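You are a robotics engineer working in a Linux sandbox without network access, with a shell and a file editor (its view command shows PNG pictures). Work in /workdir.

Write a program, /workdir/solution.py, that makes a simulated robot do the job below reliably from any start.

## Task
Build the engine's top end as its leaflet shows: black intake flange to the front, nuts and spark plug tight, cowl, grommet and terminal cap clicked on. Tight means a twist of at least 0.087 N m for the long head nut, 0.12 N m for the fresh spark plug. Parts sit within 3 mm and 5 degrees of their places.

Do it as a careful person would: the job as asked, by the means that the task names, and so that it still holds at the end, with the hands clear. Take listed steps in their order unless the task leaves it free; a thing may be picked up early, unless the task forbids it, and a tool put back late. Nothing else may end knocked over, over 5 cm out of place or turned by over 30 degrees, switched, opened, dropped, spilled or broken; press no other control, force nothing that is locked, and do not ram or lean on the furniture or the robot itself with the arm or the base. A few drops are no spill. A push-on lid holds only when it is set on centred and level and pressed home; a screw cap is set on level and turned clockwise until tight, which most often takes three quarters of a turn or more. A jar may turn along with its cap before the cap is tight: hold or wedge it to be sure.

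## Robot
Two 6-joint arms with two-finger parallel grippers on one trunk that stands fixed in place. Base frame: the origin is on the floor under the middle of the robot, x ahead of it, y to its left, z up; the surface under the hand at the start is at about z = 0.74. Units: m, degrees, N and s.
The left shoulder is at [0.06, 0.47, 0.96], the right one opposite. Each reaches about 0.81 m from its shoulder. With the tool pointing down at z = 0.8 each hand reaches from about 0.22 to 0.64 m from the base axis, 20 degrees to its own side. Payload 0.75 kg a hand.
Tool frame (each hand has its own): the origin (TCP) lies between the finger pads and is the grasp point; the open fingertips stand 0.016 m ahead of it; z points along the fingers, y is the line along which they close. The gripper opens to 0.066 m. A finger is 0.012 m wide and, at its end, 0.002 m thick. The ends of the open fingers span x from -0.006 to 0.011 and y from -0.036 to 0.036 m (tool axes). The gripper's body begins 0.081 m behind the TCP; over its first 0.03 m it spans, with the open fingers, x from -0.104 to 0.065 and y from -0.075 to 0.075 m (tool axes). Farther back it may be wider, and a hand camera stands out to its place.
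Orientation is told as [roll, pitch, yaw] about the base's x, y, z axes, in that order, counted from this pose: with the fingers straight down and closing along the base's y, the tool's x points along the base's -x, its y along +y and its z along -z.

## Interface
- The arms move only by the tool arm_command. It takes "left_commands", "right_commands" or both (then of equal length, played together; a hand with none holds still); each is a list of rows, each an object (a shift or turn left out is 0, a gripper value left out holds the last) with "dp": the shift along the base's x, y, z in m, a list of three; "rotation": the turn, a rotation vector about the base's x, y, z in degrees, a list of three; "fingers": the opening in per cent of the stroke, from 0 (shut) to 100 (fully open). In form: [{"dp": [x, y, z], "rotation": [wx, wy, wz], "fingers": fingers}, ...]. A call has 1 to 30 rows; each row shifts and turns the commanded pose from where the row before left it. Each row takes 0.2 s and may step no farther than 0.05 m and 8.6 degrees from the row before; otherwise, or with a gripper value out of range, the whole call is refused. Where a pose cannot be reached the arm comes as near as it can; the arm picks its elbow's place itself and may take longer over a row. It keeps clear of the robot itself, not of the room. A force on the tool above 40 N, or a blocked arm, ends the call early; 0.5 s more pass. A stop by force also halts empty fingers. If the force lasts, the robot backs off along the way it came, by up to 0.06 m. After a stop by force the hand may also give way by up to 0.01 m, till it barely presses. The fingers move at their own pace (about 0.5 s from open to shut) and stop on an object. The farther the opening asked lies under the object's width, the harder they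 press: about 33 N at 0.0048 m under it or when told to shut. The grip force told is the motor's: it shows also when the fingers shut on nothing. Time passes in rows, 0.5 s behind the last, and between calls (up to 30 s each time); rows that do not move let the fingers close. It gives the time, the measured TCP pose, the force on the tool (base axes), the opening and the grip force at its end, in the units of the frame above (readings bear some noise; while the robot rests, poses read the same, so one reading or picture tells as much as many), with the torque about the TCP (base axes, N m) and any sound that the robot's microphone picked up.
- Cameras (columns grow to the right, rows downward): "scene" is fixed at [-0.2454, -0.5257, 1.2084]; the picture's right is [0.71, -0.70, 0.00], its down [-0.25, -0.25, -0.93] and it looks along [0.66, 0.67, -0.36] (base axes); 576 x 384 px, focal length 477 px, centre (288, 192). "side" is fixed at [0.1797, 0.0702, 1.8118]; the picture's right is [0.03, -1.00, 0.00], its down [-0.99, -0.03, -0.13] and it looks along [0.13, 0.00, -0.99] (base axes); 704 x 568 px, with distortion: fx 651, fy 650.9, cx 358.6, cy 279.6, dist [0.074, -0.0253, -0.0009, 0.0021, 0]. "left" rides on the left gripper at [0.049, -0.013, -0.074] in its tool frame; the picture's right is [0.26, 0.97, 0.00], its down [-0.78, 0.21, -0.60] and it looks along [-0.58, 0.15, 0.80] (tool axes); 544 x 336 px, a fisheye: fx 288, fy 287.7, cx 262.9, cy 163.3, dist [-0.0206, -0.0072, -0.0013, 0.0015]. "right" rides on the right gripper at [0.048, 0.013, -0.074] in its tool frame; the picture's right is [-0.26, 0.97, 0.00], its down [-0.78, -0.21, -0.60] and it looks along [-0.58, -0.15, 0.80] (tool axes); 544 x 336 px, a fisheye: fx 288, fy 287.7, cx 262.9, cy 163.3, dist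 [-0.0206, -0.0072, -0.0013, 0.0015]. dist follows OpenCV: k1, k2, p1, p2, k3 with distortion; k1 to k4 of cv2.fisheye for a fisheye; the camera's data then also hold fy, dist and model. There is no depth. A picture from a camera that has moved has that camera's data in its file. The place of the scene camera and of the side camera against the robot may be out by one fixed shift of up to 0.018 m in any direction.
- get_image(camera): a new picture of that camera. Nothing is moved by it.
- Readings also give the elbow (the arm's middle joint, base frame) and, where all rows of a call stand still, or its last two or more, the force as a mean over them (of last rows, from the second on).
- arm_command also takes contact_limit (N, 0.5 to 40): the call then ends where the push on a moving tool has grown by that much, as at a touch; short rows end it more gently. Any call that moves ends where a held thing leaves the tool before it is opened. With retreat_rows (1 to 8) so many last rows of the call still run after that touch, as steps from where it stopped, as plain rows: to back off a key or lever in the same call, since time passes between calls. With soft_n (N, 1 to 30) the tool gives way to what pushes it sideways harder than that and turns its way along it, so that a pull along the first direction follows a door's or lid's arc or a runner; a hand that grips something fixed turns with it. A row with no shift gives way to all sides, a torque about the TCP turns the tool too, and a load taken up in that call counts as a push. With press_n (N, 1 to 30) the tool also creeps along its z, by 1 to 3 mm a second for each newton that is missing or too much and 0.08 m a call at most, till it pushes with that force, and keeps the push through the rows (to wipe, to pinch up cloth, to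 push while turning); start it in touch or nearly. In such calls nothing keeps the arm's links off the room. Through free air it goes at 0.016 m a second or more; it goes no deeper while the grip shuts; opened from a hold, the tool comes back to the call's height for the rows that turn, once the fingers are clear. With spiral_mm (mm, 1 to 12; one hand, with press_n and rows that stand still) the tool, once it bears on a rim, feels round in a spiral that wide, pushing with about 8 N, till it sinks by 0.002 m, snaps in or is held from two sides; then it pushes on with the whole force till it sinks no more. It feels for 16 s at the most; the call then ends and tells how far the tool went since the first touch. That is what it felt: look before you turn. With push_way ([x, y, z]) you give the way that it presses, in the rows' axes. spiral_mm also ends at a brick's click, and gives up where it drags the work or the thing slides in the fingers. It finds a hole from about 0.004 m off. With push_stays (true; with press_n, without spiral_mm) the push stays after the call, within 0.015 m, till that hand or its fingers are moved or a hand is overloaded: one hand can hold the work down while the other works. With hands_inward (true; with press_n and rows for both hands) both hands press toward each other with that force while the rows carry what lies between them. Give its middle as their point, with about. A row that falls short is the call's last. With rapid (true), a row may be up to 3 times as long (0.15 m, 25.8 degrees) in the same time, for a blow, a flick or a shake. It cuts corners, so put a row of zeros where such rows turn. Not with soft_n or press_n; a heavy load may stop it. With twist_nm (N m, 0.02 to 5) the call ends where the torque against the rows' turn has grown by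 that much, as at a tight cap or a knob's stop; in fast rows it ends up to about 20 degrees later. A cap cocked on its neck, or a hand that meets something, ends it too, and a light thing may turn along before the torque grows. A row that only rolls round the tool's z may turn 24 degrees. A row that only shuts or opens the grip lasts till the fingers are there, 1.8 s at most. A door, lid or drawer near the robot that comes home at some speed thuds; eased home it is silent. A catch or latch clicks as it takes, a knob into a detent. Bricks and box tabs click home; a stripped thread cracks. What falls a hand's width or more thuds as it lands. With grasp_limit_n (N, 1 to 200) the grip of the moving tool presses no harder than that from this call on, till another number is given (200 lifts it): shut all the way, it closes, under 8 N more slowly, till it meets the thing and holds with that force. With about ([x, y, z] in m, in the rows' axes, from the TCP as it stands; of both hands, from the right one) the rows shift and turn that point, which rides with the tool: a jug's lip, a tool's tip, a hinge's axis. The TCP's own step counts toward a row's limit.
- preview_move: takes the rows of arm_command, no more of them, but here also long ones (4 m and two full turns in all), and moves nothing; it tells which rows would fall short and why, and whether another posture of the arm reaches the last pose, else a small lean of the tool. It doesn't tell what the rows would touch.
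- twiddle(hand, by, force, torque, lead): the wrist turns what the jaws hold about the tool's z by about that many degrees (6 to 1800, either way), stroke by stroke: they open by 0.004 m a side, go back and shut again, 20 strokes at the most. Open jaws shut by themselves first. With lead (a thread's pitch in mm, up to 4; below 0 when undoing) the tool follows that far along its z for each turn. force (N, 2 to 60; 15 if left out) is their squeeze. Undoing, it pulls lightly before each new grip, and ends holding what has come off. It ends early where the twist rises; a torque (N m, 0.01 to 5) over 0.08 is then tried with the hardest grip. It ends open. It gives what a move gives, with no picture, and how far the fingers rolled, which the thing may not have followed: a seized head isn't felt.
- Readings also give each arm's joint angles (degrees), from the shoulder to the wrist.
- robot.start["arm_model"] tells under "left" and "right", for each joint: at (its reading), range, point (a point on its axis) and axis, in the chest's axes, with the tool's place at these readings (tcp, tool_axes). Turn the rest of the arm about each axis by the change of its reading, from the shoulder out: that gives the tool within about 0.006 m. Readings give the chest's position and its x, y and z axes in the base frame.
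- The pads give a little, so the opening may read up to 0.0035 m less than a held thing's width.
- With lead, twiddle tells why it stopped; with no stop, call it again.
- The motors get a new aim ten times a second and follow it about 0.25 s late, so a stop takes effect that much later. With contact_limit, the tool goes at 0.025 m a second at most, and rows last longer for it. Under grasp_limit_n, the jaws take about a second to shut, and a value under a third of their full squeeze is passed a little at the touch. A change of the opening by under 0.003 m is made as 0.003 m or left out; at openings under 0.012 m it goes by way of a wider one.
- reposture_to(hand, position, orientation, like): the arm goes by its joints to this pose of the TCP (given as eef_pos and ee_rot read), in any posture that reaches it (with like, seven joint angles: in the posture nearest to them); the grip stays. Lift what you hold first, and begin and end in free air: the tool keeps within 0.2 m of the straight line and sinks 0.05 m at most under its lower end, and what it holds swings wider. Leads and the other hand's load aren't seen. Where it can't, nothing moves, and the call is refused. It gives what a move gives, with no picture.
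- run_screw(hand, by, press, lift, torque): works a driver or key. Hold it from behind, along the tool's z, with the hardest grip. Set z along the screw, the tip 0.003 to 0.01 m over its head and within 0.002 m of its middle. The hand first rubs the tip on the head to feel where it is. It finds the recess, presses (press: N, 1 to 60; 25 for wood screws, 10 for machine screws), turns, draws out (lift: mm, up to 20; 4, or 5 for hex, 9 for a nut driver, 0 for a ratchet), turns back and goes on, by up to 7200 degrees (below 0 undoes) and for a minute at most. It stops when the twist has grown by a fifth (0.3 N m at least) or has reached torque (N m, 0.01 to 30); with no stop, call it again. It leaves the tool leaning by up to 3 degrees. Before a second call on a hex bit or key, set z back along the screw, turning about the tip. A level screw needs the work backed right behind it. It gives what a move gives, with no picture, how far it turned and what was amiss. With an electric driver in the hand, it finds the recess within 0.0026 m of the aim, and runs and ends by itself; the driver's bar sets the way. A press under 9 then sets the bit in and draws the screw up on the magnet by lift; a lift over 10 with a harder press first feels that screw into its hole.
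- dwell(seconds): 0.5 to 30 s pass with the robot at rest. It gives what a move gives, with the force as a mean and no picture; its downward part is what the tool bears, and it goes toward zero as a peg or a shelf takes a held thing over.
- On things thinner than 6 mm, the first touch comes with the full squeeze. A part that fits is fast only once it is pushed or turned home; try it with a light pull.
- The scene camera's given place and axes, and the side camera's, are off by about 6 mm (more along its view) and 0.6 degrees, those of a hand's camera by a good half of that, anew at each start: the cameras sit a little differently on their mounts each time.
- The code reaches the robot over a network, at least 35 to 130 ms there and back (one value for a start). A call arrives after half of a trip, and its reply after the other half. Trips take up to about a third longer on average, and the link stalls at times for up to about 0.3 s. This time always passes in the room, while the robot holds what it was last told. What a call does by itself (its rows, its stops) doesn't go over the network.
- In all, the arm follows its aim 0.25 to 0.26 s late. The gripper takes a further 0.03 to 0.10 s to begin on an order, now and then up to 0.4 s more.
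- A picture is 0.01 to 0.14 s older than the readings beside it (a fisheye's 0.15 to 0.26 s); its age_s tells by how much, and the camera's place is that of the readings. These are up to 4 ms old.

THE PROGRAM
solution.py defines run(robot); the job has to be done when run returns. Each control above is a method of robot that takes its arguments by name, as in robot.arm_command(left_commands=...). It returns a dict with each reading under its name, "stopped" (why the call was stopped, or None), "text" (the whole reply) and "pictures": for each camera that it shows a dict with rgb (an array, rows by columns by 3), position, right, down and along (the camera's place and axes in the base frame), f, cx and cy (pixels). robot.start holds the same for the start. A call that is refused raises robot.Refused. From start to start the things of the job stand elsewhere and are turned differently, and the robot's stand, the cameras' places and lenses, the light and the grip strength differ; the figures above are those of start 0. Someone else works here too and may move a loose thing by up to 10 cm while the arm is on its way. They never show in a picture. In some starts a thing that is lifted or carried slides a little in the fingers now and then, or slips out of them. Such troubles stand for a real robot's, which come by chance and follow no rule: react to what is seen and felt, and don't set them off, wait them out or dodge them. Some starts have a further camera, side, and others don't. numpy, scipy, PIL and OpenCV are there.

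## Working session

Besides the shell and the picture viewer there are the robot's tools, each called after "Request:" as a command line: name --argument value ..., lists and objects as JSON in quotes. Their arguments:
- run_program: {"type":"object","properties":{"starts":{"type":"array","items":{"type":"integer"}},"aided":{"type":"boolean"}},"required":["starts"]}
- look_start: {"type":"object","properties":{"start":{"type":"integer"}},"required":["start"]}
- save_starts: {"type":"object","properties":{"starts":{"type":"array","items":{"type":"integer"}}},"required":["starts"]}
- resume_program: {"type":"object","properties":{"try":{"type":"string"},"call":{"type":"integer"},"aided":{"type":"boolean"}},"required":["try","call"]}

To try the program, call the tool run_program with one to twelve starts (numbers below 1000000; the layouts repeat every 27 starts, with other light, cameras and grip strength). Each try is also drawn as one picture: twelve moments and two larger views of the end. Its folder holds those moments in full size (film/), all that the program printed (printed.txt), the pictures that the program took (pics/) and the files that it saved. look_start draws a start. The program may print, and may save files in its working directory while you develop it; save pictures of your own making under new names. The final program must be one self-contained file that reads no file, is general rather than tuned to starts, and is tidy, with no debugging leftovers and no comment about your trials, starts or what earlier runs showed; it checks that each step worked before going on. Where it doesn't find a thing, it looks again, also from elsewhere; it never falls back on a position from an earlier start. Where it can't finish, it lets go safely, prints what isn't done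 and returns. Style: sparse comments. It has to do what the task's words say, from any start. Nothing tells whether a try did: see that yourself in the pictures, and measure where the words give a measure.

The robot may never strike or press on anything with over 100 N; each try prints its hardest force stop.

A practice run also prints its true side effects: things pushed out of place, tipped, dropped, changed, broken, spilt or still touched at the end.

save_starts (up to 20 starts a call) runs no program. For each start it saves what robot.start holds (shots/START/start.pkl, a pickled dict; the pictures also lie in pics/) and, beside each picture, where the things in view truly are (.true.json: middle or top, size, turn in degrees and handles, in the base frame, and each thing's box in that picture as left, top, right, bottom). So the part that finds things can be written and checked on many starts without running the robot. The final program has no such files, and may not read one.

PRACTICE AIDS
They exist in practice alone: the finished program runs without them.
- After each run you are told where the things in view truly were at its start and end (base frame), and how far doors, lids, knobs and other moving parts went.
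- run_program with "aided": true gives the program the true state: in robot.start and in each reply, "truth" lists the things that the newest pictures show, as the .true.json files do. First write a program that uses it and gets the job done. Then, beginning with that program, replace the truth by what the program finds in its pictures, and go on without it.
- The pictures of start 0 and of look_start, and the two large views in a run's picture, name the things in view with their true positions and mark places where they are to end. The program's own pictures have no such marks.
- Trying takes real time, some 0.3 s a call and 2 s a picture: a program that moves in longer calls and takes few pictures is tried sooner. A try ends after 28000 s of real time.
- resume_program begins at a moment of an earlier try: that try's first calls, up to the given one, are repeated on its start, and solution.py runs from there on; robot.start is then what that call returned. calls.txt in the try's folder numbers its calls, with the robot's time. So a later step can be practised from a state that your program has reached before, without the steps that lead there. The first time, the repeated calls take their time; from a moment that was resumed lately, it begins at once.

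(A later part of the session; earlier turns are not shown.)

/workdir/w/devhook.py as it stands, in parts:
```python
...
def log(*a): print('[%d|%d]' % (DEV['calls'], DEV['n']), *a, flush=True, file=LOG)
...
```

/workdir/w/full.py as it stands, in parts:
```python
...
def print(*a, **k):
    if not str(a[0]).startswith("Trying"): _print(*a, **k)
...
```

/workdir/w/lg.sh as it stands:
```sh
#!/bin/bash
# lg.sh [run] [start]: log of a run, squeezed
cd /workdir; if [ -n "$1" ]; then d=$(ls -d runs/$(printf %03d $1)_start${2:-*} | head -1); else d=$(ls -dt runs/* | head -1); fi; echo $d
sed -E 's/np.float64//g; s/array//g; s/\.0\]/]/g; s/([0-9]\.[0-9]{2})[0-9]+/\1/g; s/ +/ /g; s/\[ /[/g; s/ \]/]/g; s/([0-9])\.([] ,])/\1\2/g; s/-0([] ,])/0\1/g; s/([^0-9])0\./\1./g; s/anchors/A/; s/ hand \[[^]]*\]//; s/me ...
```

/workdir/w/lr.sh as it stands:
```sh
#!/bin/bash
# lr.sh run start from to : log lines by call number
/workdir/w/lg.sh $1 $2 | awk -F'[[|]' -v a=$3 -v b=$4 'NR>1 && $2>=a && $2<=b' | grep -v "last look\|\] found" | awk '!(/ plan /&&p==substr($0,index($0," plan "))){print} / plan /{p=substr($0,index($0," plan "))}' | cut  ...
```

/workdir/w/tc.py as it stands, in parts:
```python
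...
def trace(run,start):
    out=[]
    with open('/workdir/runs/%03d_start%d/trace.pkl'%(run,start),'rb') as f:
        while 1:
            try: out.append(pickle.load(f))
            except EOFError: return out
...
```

```bash
cd /workdir; cat > w/wa.sh <<'E'
#!/bin/bash
# wa.sh run start [kind] : one line per attempt
/workdir/w/lg.sh $1 $2 | awk -v K="${3:-washer}" '/=== deliver/{on=index($0,K)>0} on' | grep -E "=== deliver|\] plan|\] gap|TROUBLE|examine|set down|check|at grasp" | awk '!(/ plan /&&p==substr($0,index($0," way "))){print} / plan /{p=substr($0,index($0," way "))} /===/{p=""}' | sed -E 's/^\[([0-9]+)\|([0-9]+)\] === deliver ([0-9]+) .*/\n#\3@\1|\2/; s/^\[[0-9|]+\] //; s/examine [a-z ]+(right|left) \[\(\(([.0-9]+)\), \(\[[^]]*\]\), ([0-9]+)\)\]/ex \2 l\3/; s/plan [a-z ]+(right|left) cost/\1/; s/ direct [0-9inf]+//; s/ w [0-9.]+ end [0-9]+//; s/ for [0-9.]+ force//; s/TROUBLE the [a-z]+ /!/; s/set down.*/SET/; s/check [a-z ]+ ([.0-9]+) .*/SEAT \1/; s/at grasp (\[[^]]*\]).*/\1/; s/ from the fingers//; s/ the washer//; s/ lean 0//' | awk '{ if ($1 ~ /^#/) printf "\n%s ", $0; else if (NF) printf "%s; ", $0 }' | cut -c1-${4:-260}; echo
E
chmod +x w/wa.sh; for s in 216 222 223 233 240; do echo -n "-- $s"; w/wa.sh 50 $s | awk '!/missed/ || c++<2'; done
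```

```text
-- 216
#4@605|124 right 12 pick 12 way 15 tilt 30 ; ex .91 l3 TRUE[-155 -203 16] err[-1 -.3 0] tilt 0; [-.6 -.6 -.8]; gap 17.5 11.8 miss [-.3 .2 -.6]; !missed; 
#4@632|127 right 14 pick 14 way 15 tilt 30 ; ex .91 l3 TRUE[-155 -203 16] err[-.9 -.4 -.1] tilt 0; [-.2 -.1 -.2]; gap 16.3 12.5 miss [-.2 0 -.3]; !missed; 
#4@655|130 right 15 pick 14 way 15 tilt 30 ; ex .92 l3 TRUE[-155 -203 16] err[-.8 -.3 -.1] tilt 0; [-.2 -.2 .3]; gap 13.3 9.8 miss [.2 .8 0]; SEAT .56; 
#5@704|141 right 21 pick 17 way 7 tilt 18 ; ex .96 l1 TRUE[-156 -235 7] err[-1.2 -.6 -.3] tilt 0; right 68 pick 26 way 64 tilt 0 stage [-155 -247 15]; gap 12.5 7.0 miss [0 2.4 .2]; SET; 
#5@780|145 right 7 pick 7 way 12 tilt 12 ; ex .9 l2 TRUE[-153 -245 16] err[-.8 -.8 -.2] tilt 0; [.5 .7 .3]; gap 13.3 9.1 miss [.6 -1.7 -.4]; SEAT .57; 

-- 222
#4@509|118 right 10 pick 10 way 13 tilt 18 ; ex .9 l1 TRUE[-155 -159 16] err[-1.1 -.6 -.1] tilt 0; [-.4 0 0]; gap 17.3 10.1 miss [.7 .1 -.9]; !missed; 
#4@534|121 right 10 pick 10 way 13 tilt 18 ; ex .9 l1 TRUE[-155 -159 16] err[-1 -.6 .1] tilt 0; [-1.3 -1.4 -.6]; [.1 .6 -.4]; gap 12.7 11.5 miss [-.1 -.2 -1.3]; SEAT .51; 
#5@607|134 right 56 pick 19 way 64 tilt 0 stage [-155 -247 15]; ex .95 l1 TRUE[-154 -232 7] err[-1.4 -.9 .1] tilt 0; right 58 pick 21 way 63 tilt 0 stage [-155 -247 15]; gap 12.7 7.1 miss [2.2 .6 -.2]; !slipped; 
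#5@651|137 right 56 pick 19 way 64 tilt 0 stage [-155 -291 15]; ex .94 l1 TRUE[-155 -276 7] err[-1.7 -1 -.2] tilt 0; right 58 pick 21 way 63 tilt 0 stage [-155 -291 15]; gap 15.7 3.6 miss [-.9 .2 -.3]; !slipped; 
#5@690|140 right 58 pick 21 way 63 tilt 0 stage [-155 -291 15]; ex .94 l1 TRUE[-152 -190 7] err[-1.6 -.7 0] tilt 0; gap 14.0 2.8 miss [-2.2 -.5 -.8]; !slipped; 
#5@720|143 right 53 pick 16 way 63 tilt 0 stage [-155 -247 15]; ex .96 l2 TRUE[-148 -229 7] err[-.9 -.4 -.2] tilt 0; gap 12.7 4.0 miss [.3 1.2 .2]; !slipped; 
#5@771|150 right 60 pick 23 way 63 tilt 0 stage [-155 -247 15]; ex .92 l0 TRUE[-155 -188 7] err[-1.2 -.8 -.1] tilt 0; gap 12.7 6.4 miss [-.2 1.3 -.1]; SET; 
#5@816|154 right 2 pick 2 way 10 tilt 0 ; ex .87 l6 TRUE[-154 -246 16] err[-1.4 -1.1 -.1] tilt 0; right 7 pick 7 way 11 tilt 6 ; [.8 -.2 .1]; gap 13.2 9.6 miss [.8 -.9 -.9]; SEAT .59; 
#6@868|165 right 71 pick 25 way 63 tilt 0 stage [-155 -159 15]; ex .95 l2 TRUE[-157 -276 7] err[-1.3 -1.2 -.1] tilt 0; gap 14.3 3.6 miss [-2.1 -.6 -.1]; !slipped; 
#6@902|168 right 62 pick 16 way 63 tilt 0 stage [-155 -159 15]; ex .96 l3 TRUE[-148 -229 7] err[-1.4 -1.1 -.2] tilt 0; gap 12.7 3.6 miss [-.3 1.2 .4]; !slipped; 
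#6@958|175 right 81 pick 35 way 64 tilt 0 stage [-155 -159 15]; ex .94 l2 TRUE[-158 -276 7] err[-1.8 -1.7 0] tilt 0; right 68 pick 22 way 63 tilt 0 stage [-155 -159 15]; gap 19.2 5.1 miss [.2 .2 -1]; !missed; 

-- 223
#4@547|113 right 14 pick 14 way 15 tilt 30 ; ex .9 l2 TRUE[-155 -159 16] err[-.5 .3 0] tilt 0; [-1.3 -.2 -.8]; [-1.2 .1 -.6]; gap 17.9 9.5 miss [-1.3 .1 -1.6]; !missed; 
#4@585|116 right 15 pick 14 way 15 tilt 30 ; ex .9 l1 TRUE[-155 -159 16] err[-.4 .3 -.1] tilt 0; [-.3 .6 -.3]; gap 13.0 9.9 miss [-1.4 .1 -1.8]; SEAT .64; 
#5@643|127 right 7 pick 6 way 12 tilt 12 ; ex .88 l2 TRUE[-155 -291 16] err[-.3 -.3 -.1] tilt 0; [.3 -.7 0]; gap 12.7 10.6 miss [.4 -.1 -.8]; SEAT .72; 
#6@701|138 right 75 pick 24 way 63 tilt 0 stage [-156 -159 15]; ex .95 l4 TRUE[-158 -217 7] err[-.5 -.4 -.1] tilt 0; gap 12.7 7.1 miss [.5 .6 .1]; !slipped; 
#6@732|141 right 70 pick 19 way 63 tilt 0 stage [-156 -159 15]; ex .95 l4 TRUE[-160 -219 7] err[-1.4 .1 -.3] tilt 0; gap 14.8 5.3 miss [.6 .3 -.8]; !slipped; 
#6@784|148 right 70 pick 19 way 63 tilt 0 stage [-156 -159 15]; ex .99 l2 TRUE[-161 -219 7] err[-1.5 0 -.6] tilt 0; gap 12.7 4.1 miss [.7 .2 -.7]; SET; 
#6@842|156 right 19 pick 11 way 14 tilt 24 ; ex .91 l1 TRUE[-154 -158 16] err[-1.6 -.7 -.2] tilt 0; right 19 pick 17 way 16 tilt 36 ; [1 .9 .7]; [1 .8 .5]; [.7 .2 0]; gap 16.1 10.1 miss [.8 0 -.1]; !missed; 
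#6@908|162 right 19 pick 17 way 16 tilt 36 ; ex .92 l1 TRUE[-154 -158 16] err[-1.5 -.6 -.8] tilt 0; right 19 pick 12 way 14 tilt 24 ; [0 .2 .2]; gap 13.3 9.8 miss [-.1 .5 -1]; SEAT .60; 
#7@956|173 

-- 233
#4@559|116 right 36 pick 25 way 19 tilt 54 ; ex .91 l5 TRUE[-155 -159 16] err[-.3 .1 -.1] tilt 0; [-.1 .4 -.1]; gap 12.5 10.2 miss [2.2 -.7 -.5]; !does not go on; SET; 
#4@678|139 right 41 pick 33 way 40 tilt 54 ; ex .89 l2 TRUE[-155 -291 16] err[-.5 -.2 -.3] tilt 0; [1.1 1.5 .5]; [1.4 1.9 .6]; [1.4 1.9 .9]; [1.5 2.1 1.1]; gap 14.9 9.9 miss [1.7 -.5 1.1]; SEAT .90; 
#5@749|150 right 16 pick 16 way 16 tilt 36 ; ex .89 l4 TRUE[-154 -159 16] err[-.6 .2 -.2] tilt 0; [1.9 1.1 .2]; [-.9 -.6 -.9]; gap 17.8 9.9 miss [-.1 .5 -.8]; !missed; 
#5@777|153 right 16 pick 16 way 16 tilt 36 ; ex .9 l3 TRUE[-154 -159 16] err[-.6 .3 -.1] tilt 0; [.3 -.1 -.1]; gap 17.2 10.4 miss [.5 .6 -.5]; !missed; 
#6@926|168 right 35 pick 22 way 18 tilt 48 ; ex .9 l5 TRUE[-154 -159 16] err[-.6 .2 -.1] tilt 0; [.2 2.4 .8]; [-.1 -.5 -.1]; gap 13.9 9.6 miss [.6 -.8 -1.1]; SEAT .70; 
#7@1001|181 right 54 pick 23 way 18 tilt 48 ; ex .91 l4 TRUE[-155 -247 16] err[-.6 0 -.2] tilt 0; right 57 pick 33 way 40 tilt 54 ; [.5 -.1 -.1]; gap 15.8 9.6 miss [.3 -.9 -.4]; SEAT .59; 

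-- 240
#4@449|104 left 39 pick 36 way 17 tilt 42 ; ex .71 l1 TRUE[-155 -291 16] err[-.1 -.7 -.1] tilt 0; [.2 1.1 -.8]; gap 17.5 9.7 miss [-1.7 -.3 -.8]; !missed; 
#4@473|107 left 39 pick 36 way 17 tilt 42 ; ex .78 l0 TRUE[-155 -291 16] err[-.3 -.4 0] tilt 0; [-.2 .7 -.4]; gap 17.4 10.2 miss [-1 -.5 -.6]; !missed; 
#5@639|125 right 19 pick 19 way 17 tilt 42 ; ex .91 l2 TRUE[-155 -291 16] err[-.6 -.5 -.4] tilt 0; [.7 .1 -.7]; gap 12.9 9.5 miss [.8 -.7 -.6]; SEAT .71; 
#6@693|136 left 5 pick 5 way 11 tilt 6 ; ex .9 l3 TRUE[-161 -159 16] err[-.5 -.3 -.2] tilt 0; left 3 pick 3 way 10 tilt 0 ; [-.9 1.3 -2.6]; [.5 .1 0]; gap 12.6 10.1 miss [1 .3 -.3]; SEAT .65; 
#7@744|147 right 61 pick 23 way 63 tilt 0 stage [-155 -159 15]; ex .95 l2 TRUE[-152 -260 7] err[-1.3 -.2 -.2] tilt 0; gap 12.7 5.5 miss [.9 1.2 -.1]; SET; 
#7@785|151 left 5 pick 5 way 11 tilt 6 ; ex .91 l4 TRUE[-153 -157 16] err[-.3 .3 -.4] tilt 0; [-1.1 .8 -1.6]; [-.1 -.4 .1]; gap 13.3 9.7 miss [-.1 -2 -.1]; SEAT .60; 
```

```bash
cd /workdir; cat > w/pz.py <<'E'
import sys,re,numpy as np
sys.path.insert(0,'w'); from tc import trace
run=int(sys.argv[1])
for s in map(int,sys.argv[2:]):
    T={e['call']:e for e in trace(run,s)}; L=open('runs/%03d_start%d/log.txt'%(run,s)).read().split('\n')
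    for i,l in enumerate(L):
        if '] gap ' in l and 'touch' in L[i-1] and float(l.split()[2])<15:
            c=int(l[1:].split('|')[0]); out=[]
            def tips(e):
                H=e['hand']; g=e['gap']/2; return np.array([[(H@[x,y,16.75,1])[2] for x in(-1.75,7.7)] for y in (-g,g)])
            a,b=tips(T[c-1]),tips(T[c])
            for k in range(c,c+5):
                if k in T:
                    e=T[k]; out.append('%.1f:%.1f%s'%(tips(e).min()-b.min(),e['gap'],'X' if e['stopped'] else ''))
                    if e['stopped']: break
            print(s,c,'z',a.ravel().round(1),'->',b.ravel().round(1),'F',T[c-1]['force'][2].round(),T[c]['force'].round(),' '.join(out))
E
python w/pz.py 50 238 217 216 222 223 240 | sed -E 's/ +/ /g; s/\[ /[/g; s/\. / /g'
```

```text
238 221 z [7.5 6.8 7.3 6.6] -> [7.4 6.7 7.2 6.5] F 5.0 [-0 -0 4.] 0.0:12.7 3.1:12.7 22.2:12.7 73.5:12.7 20.8:0.0X
238 278 z [-0.3 -0.2 -0 0.1] -> [-0.3 -0.3 -0.1 -0.1] F 6.0 [-2 -2 6.] 0.0:12.5 2.2:12.5 29.4:12.5 59.9:12.5 82.6:12.5
238 365 z [6.9 6.4 6.6 6.1] -> [7.1 6.6 6.8 6.4] F 5.0 [-3 -2 6.] 0.0:12.7 3.4:12.7 21.7:12.7 22.8:12.7 22.8:12.7
238 408 z [6.9 6.5 6.5 6.1] -> [6.7 6.4 6.5 6.2] F 5.0 [-3 -2 6.] 0.0:12.7 2.8:12.7 22.2:12.7 15.1:12.7 15.8:12.7
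238 626 z [6.8 6.7 6.3 6.2] -> [6.6 6.5 6.3 6.2] F 8.0 [-2 -1 6.] 0.0:13.5 1.6:13.5 20.8:13.5 22.6:13.5 22.2:13.5
238 669 z [6.9 6.5 6.9 6.5] -> [7 6.6 7 6.5] F 6.0 [-1 -1 9.] 0.0:12.7 2.9:12.7 21.9:12.7 22.5:12.7 22.0:12.7
238 716 z [6.8 6.7 6.3 6.1] -> [6.7 6.6 6.3 6.2] F 9.0 [-2 -1 6.] 0.0:12.7 2.0:12.7 20.9:12.7 16.7:12.7 15.2:12.7
238 782 z [1.6 1.8 0.4 0.6] -> [1.5 1.6 0.6 0.8] F 4.0 [-2 -1 6.] 0.0:12.7 3.0:12.7 27.9:12.7 29.5:12.7 29.2:12.7
238 874 z [7.4 6.7 6.9 6.3] -> [7.4 6.7 7.1 6.4] F 4.0 [-2 -1 6.] 0.0:12.5 2.9:0.0X
238 924 z [6.2 6.8 6.7 7.2] -> [6.3 6.9 6.6 7.1] F 3.0 [-2 -1 4.] 0.0:12.7 3.7:0.0X
238 976 z [7.7 7 7.2 6.6] -> [7.7 7 7.4 6.7] F 6.0 [-2 -0 6.] 0.0:12.7 2.7:11.0 3.6:0.0X
238 1025 z [7.6 6.9 7.4 6.8] -> [7.7 7 7.5 6.8] F 4.0 [-0 -2 5.] 0.0:12.5 2.9:9.7 3.3:0.0X
238 1271 z [6.4 6.8 6.5 6.9] -> [6.5 6.9 6.5 7 ] F 9.0 [-2 -2 7.] 0.0:12.5 2.6:10.3 6.1:0.0X
217 344 z [6.4 6 6.3 6 ] -> [6.7 6.4 6.6 6.3] F 8.0 [-2 -2 6.] 0.0:12.5 4.6:0.0X
217 1402 z [6.5 6.2 6.5 6.2] -> [6.8 6.4 6.8 6.4] F 7.0 [-2 -2 5.] 0.0:12.8 2.4:10.9 3.6:0.0X
216 761 z [6.9 6.7 6.4 6.3] -> [6.9 6.6 6.5 6.3] F 7.0 [-1 -2 6.] 0.0:12.5 1.5:12.5 22.7:12.5 31.1:12.5 31.0:12.5
222 645 z [6.8 6.6 6.4 6.2] -> [6.7 6.5 6.4 6.2] F 10.0 [-1 -1 8.] 0.0:12.7 2.7:10.5 3.4:0.0X
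222 716 z [6.8 6.7 6.3 6.3] -> [6.3 6.3 6.1 6.1] F 7.0 [-6 -5 12.] 0.0:14.0 3.0:0.0 2.8:21.9 5.9:21.9 33.2:21.9
222 765 z [7 6.5 6.9 6.4] -> [7 6.4 6.9 6.4] F 4.0 [-0 0 6.] 0.0:12.7 3.5:11.6 3.5:0.0X
222 797 z [6.6 6.5 6.4 6.3] -> [6.8 6.7 6.7 6.5] F 7.0 [-2 -1 3.] 0.0:12.7 3.0:12.7 21.3:12.7 31.4:12.7 31.2:12.7
222 897 z [7 6.8 6.6 6.3] -> [6.7 6.4 6.4 6.2] F 8.0 [-7 -5 17.] 0.0:14.3 2.6:0.0 3.2:21.9 5.7:21.9 17.9:21.9
222 952 z [6.9 6.4 6.9 6.4] -> [6.9 6.4 6.9 6.4] F 6.0 [-0 -0 3.] 0.0:12.7 2.9:11.6 3.3:0.0X
223 727 z [6.9 6.4 6.8 6.2] -> [7 6.4 6.8 6.3] F 4.0 [-1 -1 8.] 0.0:12.7 3.1:10.7 4.2:0.0X
223 779 z [5 5.4 5.5 5.9] -> [5.1 5.4 5.5 5.8] F 5.0 [-4 -3 11.] 0.0:14.8 3.4:0.0 3.3:22.9 6.2:22.9 17.8:22.9
223 827 z [4.9 5.1 5 5.2] -> [4.9 5.2 5 5.2] F 5.0 [-4 -2 8.] 0.0:12.7 3.2:12.7 23.0:12.7 30.2:12.7 32.3:12.7
240 769 z [5.8 6.2 5.8 6.1] -> [5.9 6.3 6 6.4] F 6.0 [-1 -3 7.] 0.0:12.7 3.6:12.7 30.2:12.7 31.3:12.7 30.7:12.7
```

```bash
cd /workdir; w/lr.sh 50 219 440 900 165 | head -40; w/lg.sh 50 219 | grep "found spark" | tail -12 | cut -c1-90; w/lr.sh 50 224 470 530 165
```

```text
[440|98] M .81/258 .47/246 A .85 .62 grip [-.1 .1 -.1 -.1 0 .2] at [-.4 -1.2 162.9] lean .4 gap 21.9 F [6 -10 -1] TRUE[0 -1 177] err[-.3 -.2 -.5] tilt 0
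[448|98] hover [0 -.1 0 .3 .4 2.1]
[452|100] M .86/235 .38/238 A .81 .59 grip [.6 .2 .2 .1 -.2 -.3] at [.5 .2 150.9] lean .7 gap 21.9 F [3 -3 0] TRUE[1 0 164] err[-.4 .3 .5] tilt 0
[457|102] M .75/238 .52/214 A .71 .68 grip [-.5 -.1 -.3 -.1 .2 .2] at [.9 .2 132.8] lean .6 gap 21.9 F [5 -4 4] TRUE[1 0 147] err[-.3 .1 -.5] tilt 1
[465|104] check head .66 [.8 -.1 .4] lean .1 yaw -180 TRUE[1 0 147] err[-.2 -.2 -.7] tilt 0
[465|104] === deliver 12 spark plug t=525 real 763
[465|104] plan spark plug right cost 10 direct 10 pick 9 way 27 w 19.0 end 1 tilt 24 
[476|106] examine spark plug right [((.64), ([.15, -.45, .16]), 0)] TRUE[-25 -150 27] err[-.2 -.2 .4] tilt 0
[487|107] at grasp [.9 1.4 .9] F [0 -1 2]
[492|107] at grasp [.3 .2 0] F [0 -1 3]
[493|107] gap 17.7 for 19.0 force 31.6 miss [.1 .6 0]
[496|107] STOP reposture_to stopped (right hand): the held thing left the tool; the commanded pose is now the Md one []
[496|107] TROUBLE the spark plug slipped from the fingers
[500|107] === deliver 12 spark plug t=562 real 792
[617|134] plan spark plug left cost 165 direct 203 pick 50 way 38 w 19.0 end 1 tilt 90 stage [-32 124 9] lean 90
[628|136] examine spark plug left [] TRUE[-63 -144 12] err[106.3 212.6 -2.7] yaw -26 tilt 115
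[628|136] TROUBLE the spark plug is no longer where it was
[628|136] === deliver 12 spark plug t=727 real 934
[648|140] plan spark plug right cost 16 direct 16 pick 14 way 29 w 19.0 end 1 tilt 36 
[657|142] examine spark plug right [] TRUE[-63 -144 12] err[38.9 59.1 15.2] yaw -14 tilt 115
[657|142] TROUBLE the spark plug is no longer where it was
[657|142] === deliver 12 spark plug t=765 real 965
[648|140] found spark plug [((.72), ([-24, -85, 27]), 0)]
[674|146] found spark plug []
[691|150] found spark plug []
[765|167] found spark plug []
[783|170] found spark plug []
[798|173] found spark plug []
[811|176] found spark plug []
[824|179] found spark plug []
[837|182] found spark plug []
[850|185] found spark plug []
[863|188] found spark plug []
[939|206] found spark plug []
[479|108] examine spark plug right [((.68), ([-.27, .06, -.45]), 89)] TRUE[-50 -132 9] err[.1 .2 .2] yaw -2 tilt 90
[479|108] plan spark plug right cost 189 direct 189 pick 136 way 58 w 10.6 end 1 tilt 72 
[489|109] at grasp [.6 1.6 2.8] F [-5 -5 7]
[492|109] at grasp [.7 2.1 3] F [-4 -5 5]
[495|109] at grasp [.7 1.8 3] F [-5 -6 8]
[502|109] at grasp [.5 1.5 3] F [-5 -4 7]
[503|109] gap 8.8 for 10.6 force 32.6 miss [1.3 1.6 2.5]
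[506|109] TROUBLE the right arm cannot reach that far
[513|109] set down [.1 0 -.2 .7 .6 1.1] F [-4 -3 4]
[517|109] === deliver 12 spark plug t=626 real 856
[517|109] plan spark plug right cost 56 direct 56 pick 34 way 15 w 19.0 end 1 tilt 48 
[526|111] examine spark plug right [((.76), ([.97, 2.73, -.31]), 90)] TRUE[-101 -92 9] err[-.8 -.4 .2] yaw 30 tilt 90
[526|111] plan spark plug right cost 61 direct 61 pick 56 way 31 w 19.0 end 1 tilt 48 
```

```bash
cd /workdir; w/lr.sh 50 227 615 1000 165 | head -60
```

```text
[619|119] check spark plug .63 [0 .4 .1] lean .2 yaw -14 TRUE[0 0 175] err[.2 0 .5] tilt 0
[619|119] === deliver 13 cowl t=799 real 1659
[619|119] plan cowl left cost 24 direct 24 pick 23 way 205 w 37.6 end 0 tilt 36 
[630|121] examine cowl left [((.81), ([.48, -.36, -.23]), 0)] TRUE[4 -257 21] err[1.1 -.3 -.9] tilt 0
[630|121] plan cowl left cost 24 direct 24 pick 24 way 205 w 37.6 end 0 tilt 36 
[634|122] TROUBLE the cowl seems to have moved
[634|122] === deliver 13 cowl t=821 real 1676
[643|124] examine cowl left [] TRUE[90 -292 21] err[-84.9 34.5 -1.3] yaw 2 tilt 0
[643|124] TROUBLE the cowl is no longer where it was
[643|124] === deliver 13 cowl t=831 real 1685
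[662|128] plan cowl right cost 49 direct 110 pick 1 way 157 w 37.6 end 0 tilt 0 stage [7 -224 0] lean 0
[671|130] examine cowl right [((.86), ([-.19, .23, -.09]), 0)] TRUE[90 -292 21] err[.2 -.5 -.6] tilt 0
[671|130] plan cowl right cost 49 direct 106 pick 1 way 157 w 37.6 end 0 tilt 0 stage [7 -224 0] lean 0
[680|131] at grasp [-.1 -.8 -.6] F [-2 -2 0]
[681|131] gap 35.9 for 37.6 force 33.2 miss [.9 -.1 -.7]
[687|132] M .82/300 A .87 grip [-.1 -.4 -.2 -.4 .1 0] at [5.9 -224.1 21.9] lean .3 gap 35.9 F [-4 -4 0] TRUE[6 -224 44] err[0 -.2 -.6] tilt 0
[692|132] set down [.3 0 -.3 .7 1.1 -.2] F [0 0 6]
[696|132] === deliver 13 cowl t=894 real 1742
[696|132] plan cowl left cost 12 direct 12 pick 12 way 205 w 37.6 end 0 tilt 36 
[707|134] examine cowl left [((.81), ([.75, .09, -1.18]), 0)] TRUE[9 -222 21] err[-.1 -.7 -.7] tilt 0
[716|135] at grasp [0 -.3 .4] F [-3 3 3]
[717|135] gap 35.9 for 37.6 force 33.0 miss [0 -.5 .4]
[721|135] watch [200 30 102 40] 37
[726|137] M .66/200 .68/151 A .00 .73 grip [-.3 -.4 -.5 -1.7 -.3 .7] at [.3 -2.2 214.9] lean .2 gap 35.9 F [1 -1 -2] TRUE[0 -2 236] err[.2 -.2 .4] yaw 1 tilt 0
[731|139] M .62/200 .67/195 A .00 .74 grip [0 0 .2 0 .1 0] at [-.5 .4 184] lean .1 gap 35.9 F [0 0 1] TRUE[-1 0 205] err[.5 .4 .5] yaw -1 tilt 1
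[736|141] M .57/197 .84/262 A .62 .74 grip [-.3 .3 -.4 .3 -.1 .2] at [-.2 1.3 153.4] lean .6 gap 35.9 F [0 0 1] TRUE[0 0 176] err[-.1 1.1 -1.1] tilt 1
[740|141] hover [.2 -.3 0 .3 .3 3.7]
[744|143] M .54/181 .79/257 A .56 .81 grip [-.3 1.1 -.3 .4 -.1 -.4] at [1.4 -2.4 146.2] lean .2 gap 35.9 F [0 2 6] TRUE[2 -3 168] err[-.5 .5 -.3] tilt 0
[749|143] hover [-.1 .1 .3 0 .5 4]
[753|145] M .60/181 .73/256 A .60 .79 grip [.1 1 .2 1 .1 -.4] at [.3 0 145.4] lean .6 gap 35.9 F [-1 1 7] TRUE[1 0 168] err[-.5 0 -1.1] tilt 1
[761|145] hover [-.2 .3 .5 0 -.2 3]
[765|147] M .56/178 .82/256 A .48 .78 grip [-.1 .5 .5 .2 .3 -.5] at [1.3 -1.5 145.9] lean .0 gap 35.9 F [0 0 6] TRUE[2 -2 168] err[-.7 .5 -.6] tilt 0
[776|147] hover [.1 -.3 0 .6 1 3.7]
[780|149] M .51/177 .81/256 A .59 .84 grip [-.2 1.6 -.2 .5 -.1 -.4] at [.9 -.1 146] lean .7 gap 35.9 F [-1 2 5] TRUE[1 -1 168] err[.1 .7 -.5] tilt 0
[785|149] hover [.4 0 -.2 -.9 .3 3.6]
[789|151] M .60/177 .71/261 A .61 .81 grip [-.4 1.6 .5 .8 .3 -.9] at [-.2 -.8 145.7] lean 1.5 gap 35.9 F [-1 1 6] TRUE[0 -2 168] err[-.2 .6 -.8] tilt 1
[792|151] hover [0 -.1 .1 .9 0 3.3]
[796|153] M .66/178 .80/261 A .59 .79 grip [.3 1.7 .3 .8 0 -.7] at [1.5 -.5 145.7] lean 1.1 gap 35.9 F [-1 2 7] TRUE[2 -1 168] err[-.2 .3 -.9] tilt 1
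[801|153] hover [-.3 .6 .5 .1 .8 4.5]
[805|155] M .69/172 .84/258 A .45 .81 grip [0 .3 -.1 .2 0 .1] at [-.8 .2 140.4] lean .9 gap 35.9 F [0 0 1] TRUE[0 0 162] err[-.4 .3 -.1] tilt 1
[809|157] M .66/173 .73/256 A .49 .81 grip [0 -.1 .1 -.1 0 0] at [.2 -.4 138.2] lean .9 gap 35.9 F [0 0 2] TRUE[0 -1 160] err[.5 .8 -.3] tilt 1
[817|159] check cowl .77 [0 .1 1] lean .2 yaw -180 TRUE[0 -1 160] err[.1 1 -1.3] tilt 0
[817|159] best tool left 6 yaw 315 tilt 12
[824|160] approach [0 -.1 .1 .1 .6 -1.4]
[829|160] press [.2 -.2 1.1] [-1 0 5] 0
[830|160] press [.2 -.1 .8] [0 0 10] 0
[831|160] press [-.1 .4 .5] [0 1 15] 0
[832|160] SOUND {} ['heard: snap']
[832|160] press [.1 .2 -.4] [4 -3 18] 1
[833|160] press [.4 .2 -.5] [2 -2 30] 1
[837|160] doubt .00 [0 .1 0] 0
[849|162] check cowl .83 [.2 -.5 .2] lean .6 yaw -180 TRUE[0 -1 158] err[.3 .7 -.1] tilt 0
[849|162] LATE
```

```bash
cd /workdir; sed -n 1,95p w/src/b_solid.py; sed -n 75,145p w/src/f_room.py
```

```text
# ---------------------------------------------------------------- solids

def circle(radius, x=0.0, y=0.0, count=None):
    count = count or int(np.clip(4 * round(radius * 0.5 + 2), 12, 40))
    a = np.arange(count) * 2 * np.pi / count
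    return np.c_[x + radius * np.cos(a), y + radius * np.sin(a)]


def polygon(across_flats, count):
    a = (np.arange(count) + 0.5) * 2 * np.pi / count + np.pi / 2
    return across_flats / 2 / np.cos(np.pi / count) * np.c_[np.cos(a), np.sin(a)]


def rectangle(length, width, radius=0.0, x=0.0, y=0.0):
    out = []
    for k, (sx, sy) in enumerate([(1, 1), (-1, 1), (-1, -1), (1, -1)]):
        a = np.radians(90 * k + np.linspace(0, 90, 5 if radius else 1))
        out.append(np.c_[x + sx * (length / 2 - radius) + radius * np.cos(a),
                         y + sy * (width / 2 - radius) + radius * np.sin(a)])
    return np.concatenate(out)


class Solid:
    """A convex outline drawn up from z0 to z1, with round holes.

    show picks the edges that a camera can rely on: t(op), b(ottom), s(ides), h(ole rims), c(reases).
    """

    def __init__(self, outline, z0, z1, top=None, holes=(), show='tbsh', place=np.eye(4), pitch=2.0):
        top = outline if top is None else top
        low, high = np.c_[outline, np.full(len(outline), z0)], np.c_[top, np.full(len(top), z1)]
        side = unit(np.cross(np.roll(low + high, -1, 0) - low - high, high - low))
        up = np.tile([0.0, 0, 1], (len(low), 1))
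        self.place, self.holes, self.z0, self.z1 = place, list(holes), z0, z1
        self.back = inverse(place)
        self.normals = np.r_[side, up[:1], -up[:1]]
        self.levels = np.r_[(side * low).sum(1), z1, -z0]
        self.corners = carry(place, np.r_[low, high])
        self.middle = np.r_[low, high].mean(0)
        self.radius = norm(np.r_[low, high] - self.middle).max()
        lines = []
        if 't' in show:
            lines.append((high, np.roll(high, -1, 0), up, side))
        if 'b' in show:
            lines.append((low, np.roll(low, -1, 0), -up, side))
        if 's' in show:
            lines.append((low, high, np.roll(side, 1, 0), side))
        for x, y, r in self.holes if 'h' in show else []:
            rim = circle(r, x, y)
            wall = unit(np.c_[[x, y] - (rim + np.roll(rim, -1, 0)) / 2, np.zeros(len(rim))])
            for z, face in (z1, 1.0), (z0, -1.0):
                ring = np.c_[rim, np.full(len(rim), z)]
                lines.append((ring, np.roll(ring, -1, 0), 0 * wall + [0, 0, face], wall))
        self.edges = np.zeros((0, 13))
        for a, b, first, second in lines:
            count = np.maximum(1, np.round(norm(b - a) / pitch)).astype(int)
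            i = np.repeat(np.arange(len(a)), count)
            t = np.concatenate([(np.arange(n) + 0.5) / n for n in count])[:, None]
            crease = ('c' in show) & ((first * second).sum(1) < 0.8)
            axes = [v[i] @ place[:3, :3].T for v in (unit(b - a), first, second)]
            self.edges = np.r_[self.edges, np.c_[carry(place, a[i] + t * (b - a)[i]), *axes, crease[i]]]

    def hides(self, points, eye, grow=-0.2):
        P, eye = carry(self.back, points), carry(self.back, eye)
        way = unit(eye - P)
        along = np.maximum(((self.middle - P) * way).sum(1), 0)
        near = np.flatnonzero(norm(P + along[:, None] * way - self.middle) < self.radius + max(grow, 0) * 2)
        out = np.zeros(len(P), bool)
        if len(near):
            P, way = P[near], way[near]
            rate = way @ self.normals.T + 1e-9
            t = (self.levels + grow - P @ self.normals.T) / rate
            enter = np.maximum(np.where(rate < 0, t, -1e9).max(1), 0)
            leave = np.where(rate > 0, t, 1e9).min(1)
            hit = (enter < leave) & (leave < norm(eye - P))
            for x, y, r in self.holes:
                ends = [norm((P + s[:, None] * way)[:, :2] - [x, y]) for s in (enter, np.maximum(leave, enter))]
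                hit &= np.maximum(*ends) > r - grow
            out[near] = hit
        return out


def rod(radius, z0, z1, top_radius=None, x=0.0, y=0.0, **options):
    low = circle(radius, x, y)
    return Solid(low, z0, z1, circle(top_radius or radius, x, y, len(low)), **options)


class Shape:
    def __init__(self, *solids, margin=-0.2):
        self.solids, self.margin = solids, margin
        self.edges = np.concatenate([s.edges for s in solids])
        self.corners = np.concatenate([s.corners for s in solids])


    def depth(self, points, margin):
        if margin not in self.maps:
            self.maps[margin] = widened(self.heights, margin)
        i, j = (np.clip((points[..., k] - (self.CORNER[k] - 0.5)).astype(np.int32), 0, self.SIZE[k] - 1) for k in (0, 1))
        return np.maximum((self.maps[margin].take(i * self.SIZE[1] + j) - points[..., 2]).max(-1), 0)

    def arm_depth(self, arm, Q, margin=0):
        palm = carry(arm.calibration.hand(Q), PALM) - [0, 0, 4 + margin]
        return np.maximum(self.depth(palm, 10 + margin), self.depth(forearm(arm, Q) - [0, 0, 40 + margin], 36))

    def reach_depth(self, arm, Q, margin):
        """The same for the whole arm with its fingers and its load."""
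        points = finger_skin(round(arm.gap), 9)
        if arm.held:
            points = np.r_[points, carry(arm.held.local, arm.held.shape.corners[::2])]
        fingers = carry(arm.calibration.hand(Q), points) - [0, 0, margin]
        return np.maximum(self.depth(fingers, 4 + margin), self.arm_depth(arm, Q, margin))


def arc(start, goal, pace=1.0):
    """Joint readings from start to goal, evenly by the joints and a row apart."""
    poses = links(np.linspace(start, goal, 9))[2]
    d = offset(poses[1:], poses[:-1])
    count = max(norm(d[:, :3]).sum() / 6.5, norm(d[:, 3:]).sum() / 28, np.abs(goal - start).max() / 8) / pace
    return np.linspace(start, goal, int(count + 0.999) + 1)[1:]


def sweep(arm, path):
    """A long move through free air."""
    arm.bias, arm.drift = np.zeros(6), np.eye(4)
    if not arm.follow(path):
        raise Trouble(f'the {arm.side} arm was stopped on its way')
    arm.move(path[-1])


def raised(q, height):
    """Joint readings with the hand that much higher, drawn in where the arm would have to stretch."""
    T = shift(z=height) @ links(q)[2]
    wrist = T[:3, 3] - HAND * T[:3, 2]
    T[:2, 3] -= unit(wrist[:2]) * max(0, norm(wrist[:2]) - np.sqrt(max(590 ** 2 - wrist[2] ** 2, 0)))
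    up = joints_for(T)
    return np.clip(np.where(np.abs(up - q) < 60, up, q), JOINT_LOW + 3, JOINT_HIGH - 3) if height else q


def route(arm, goal, relief):
    """Way points to the goal by the joints, and how near the way comes to anything."""
    start, best = arm.q, None
    for first, last in sorted(np.ndindex(5, 5), key=sum):
        stops = [start, raised(start, 55 * first), raised(goal, 55 * last), goal]
        Q = np.concatenate([[start]] + [arc(a, b, 0.5) for a, b in zip(stops, stops[1:])])
        gap = apart(arm, Q, arm.rig.other(arm))
        risk = np.maximum(relief.reach_depth(arm, Q, 1), -gap)
        cost = 30 * risk.sum() + relief.reach_depth(arm, Q, 14).sum() + np.maximum(25 - gap, 0).sum() + 0.5 * len(Q)
        if best is None or cost < best[0]:
            best = cost, stops, risk[3:-2].max(initial=0)
        if cost <= 0.5 * len(Q):
            break
    return best[1:]


def travel(arm, goal, relief, make_way=True):
    """Goes to these joint readings clear of all things. The other arm makes way if it has to and holds nothing."""
    stops, risk = route(arm, goal, relief)
    other = arm.rig.other(arm)
    if risk > 6 and make_way and not (other.held or other.is_parked):
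        travel(other, other.parked, relief, False)
        stops, risk = route(arm, goal, relief)
    if risk > 6:
        raise Trouble(f'the {arm.side} arm has no free way')
    sweep(arm, [q for a, b in zip(stops, stops[1:]) for q in arc(a, b, 0.7 if arm.held else 1.0)] or [goal])
```

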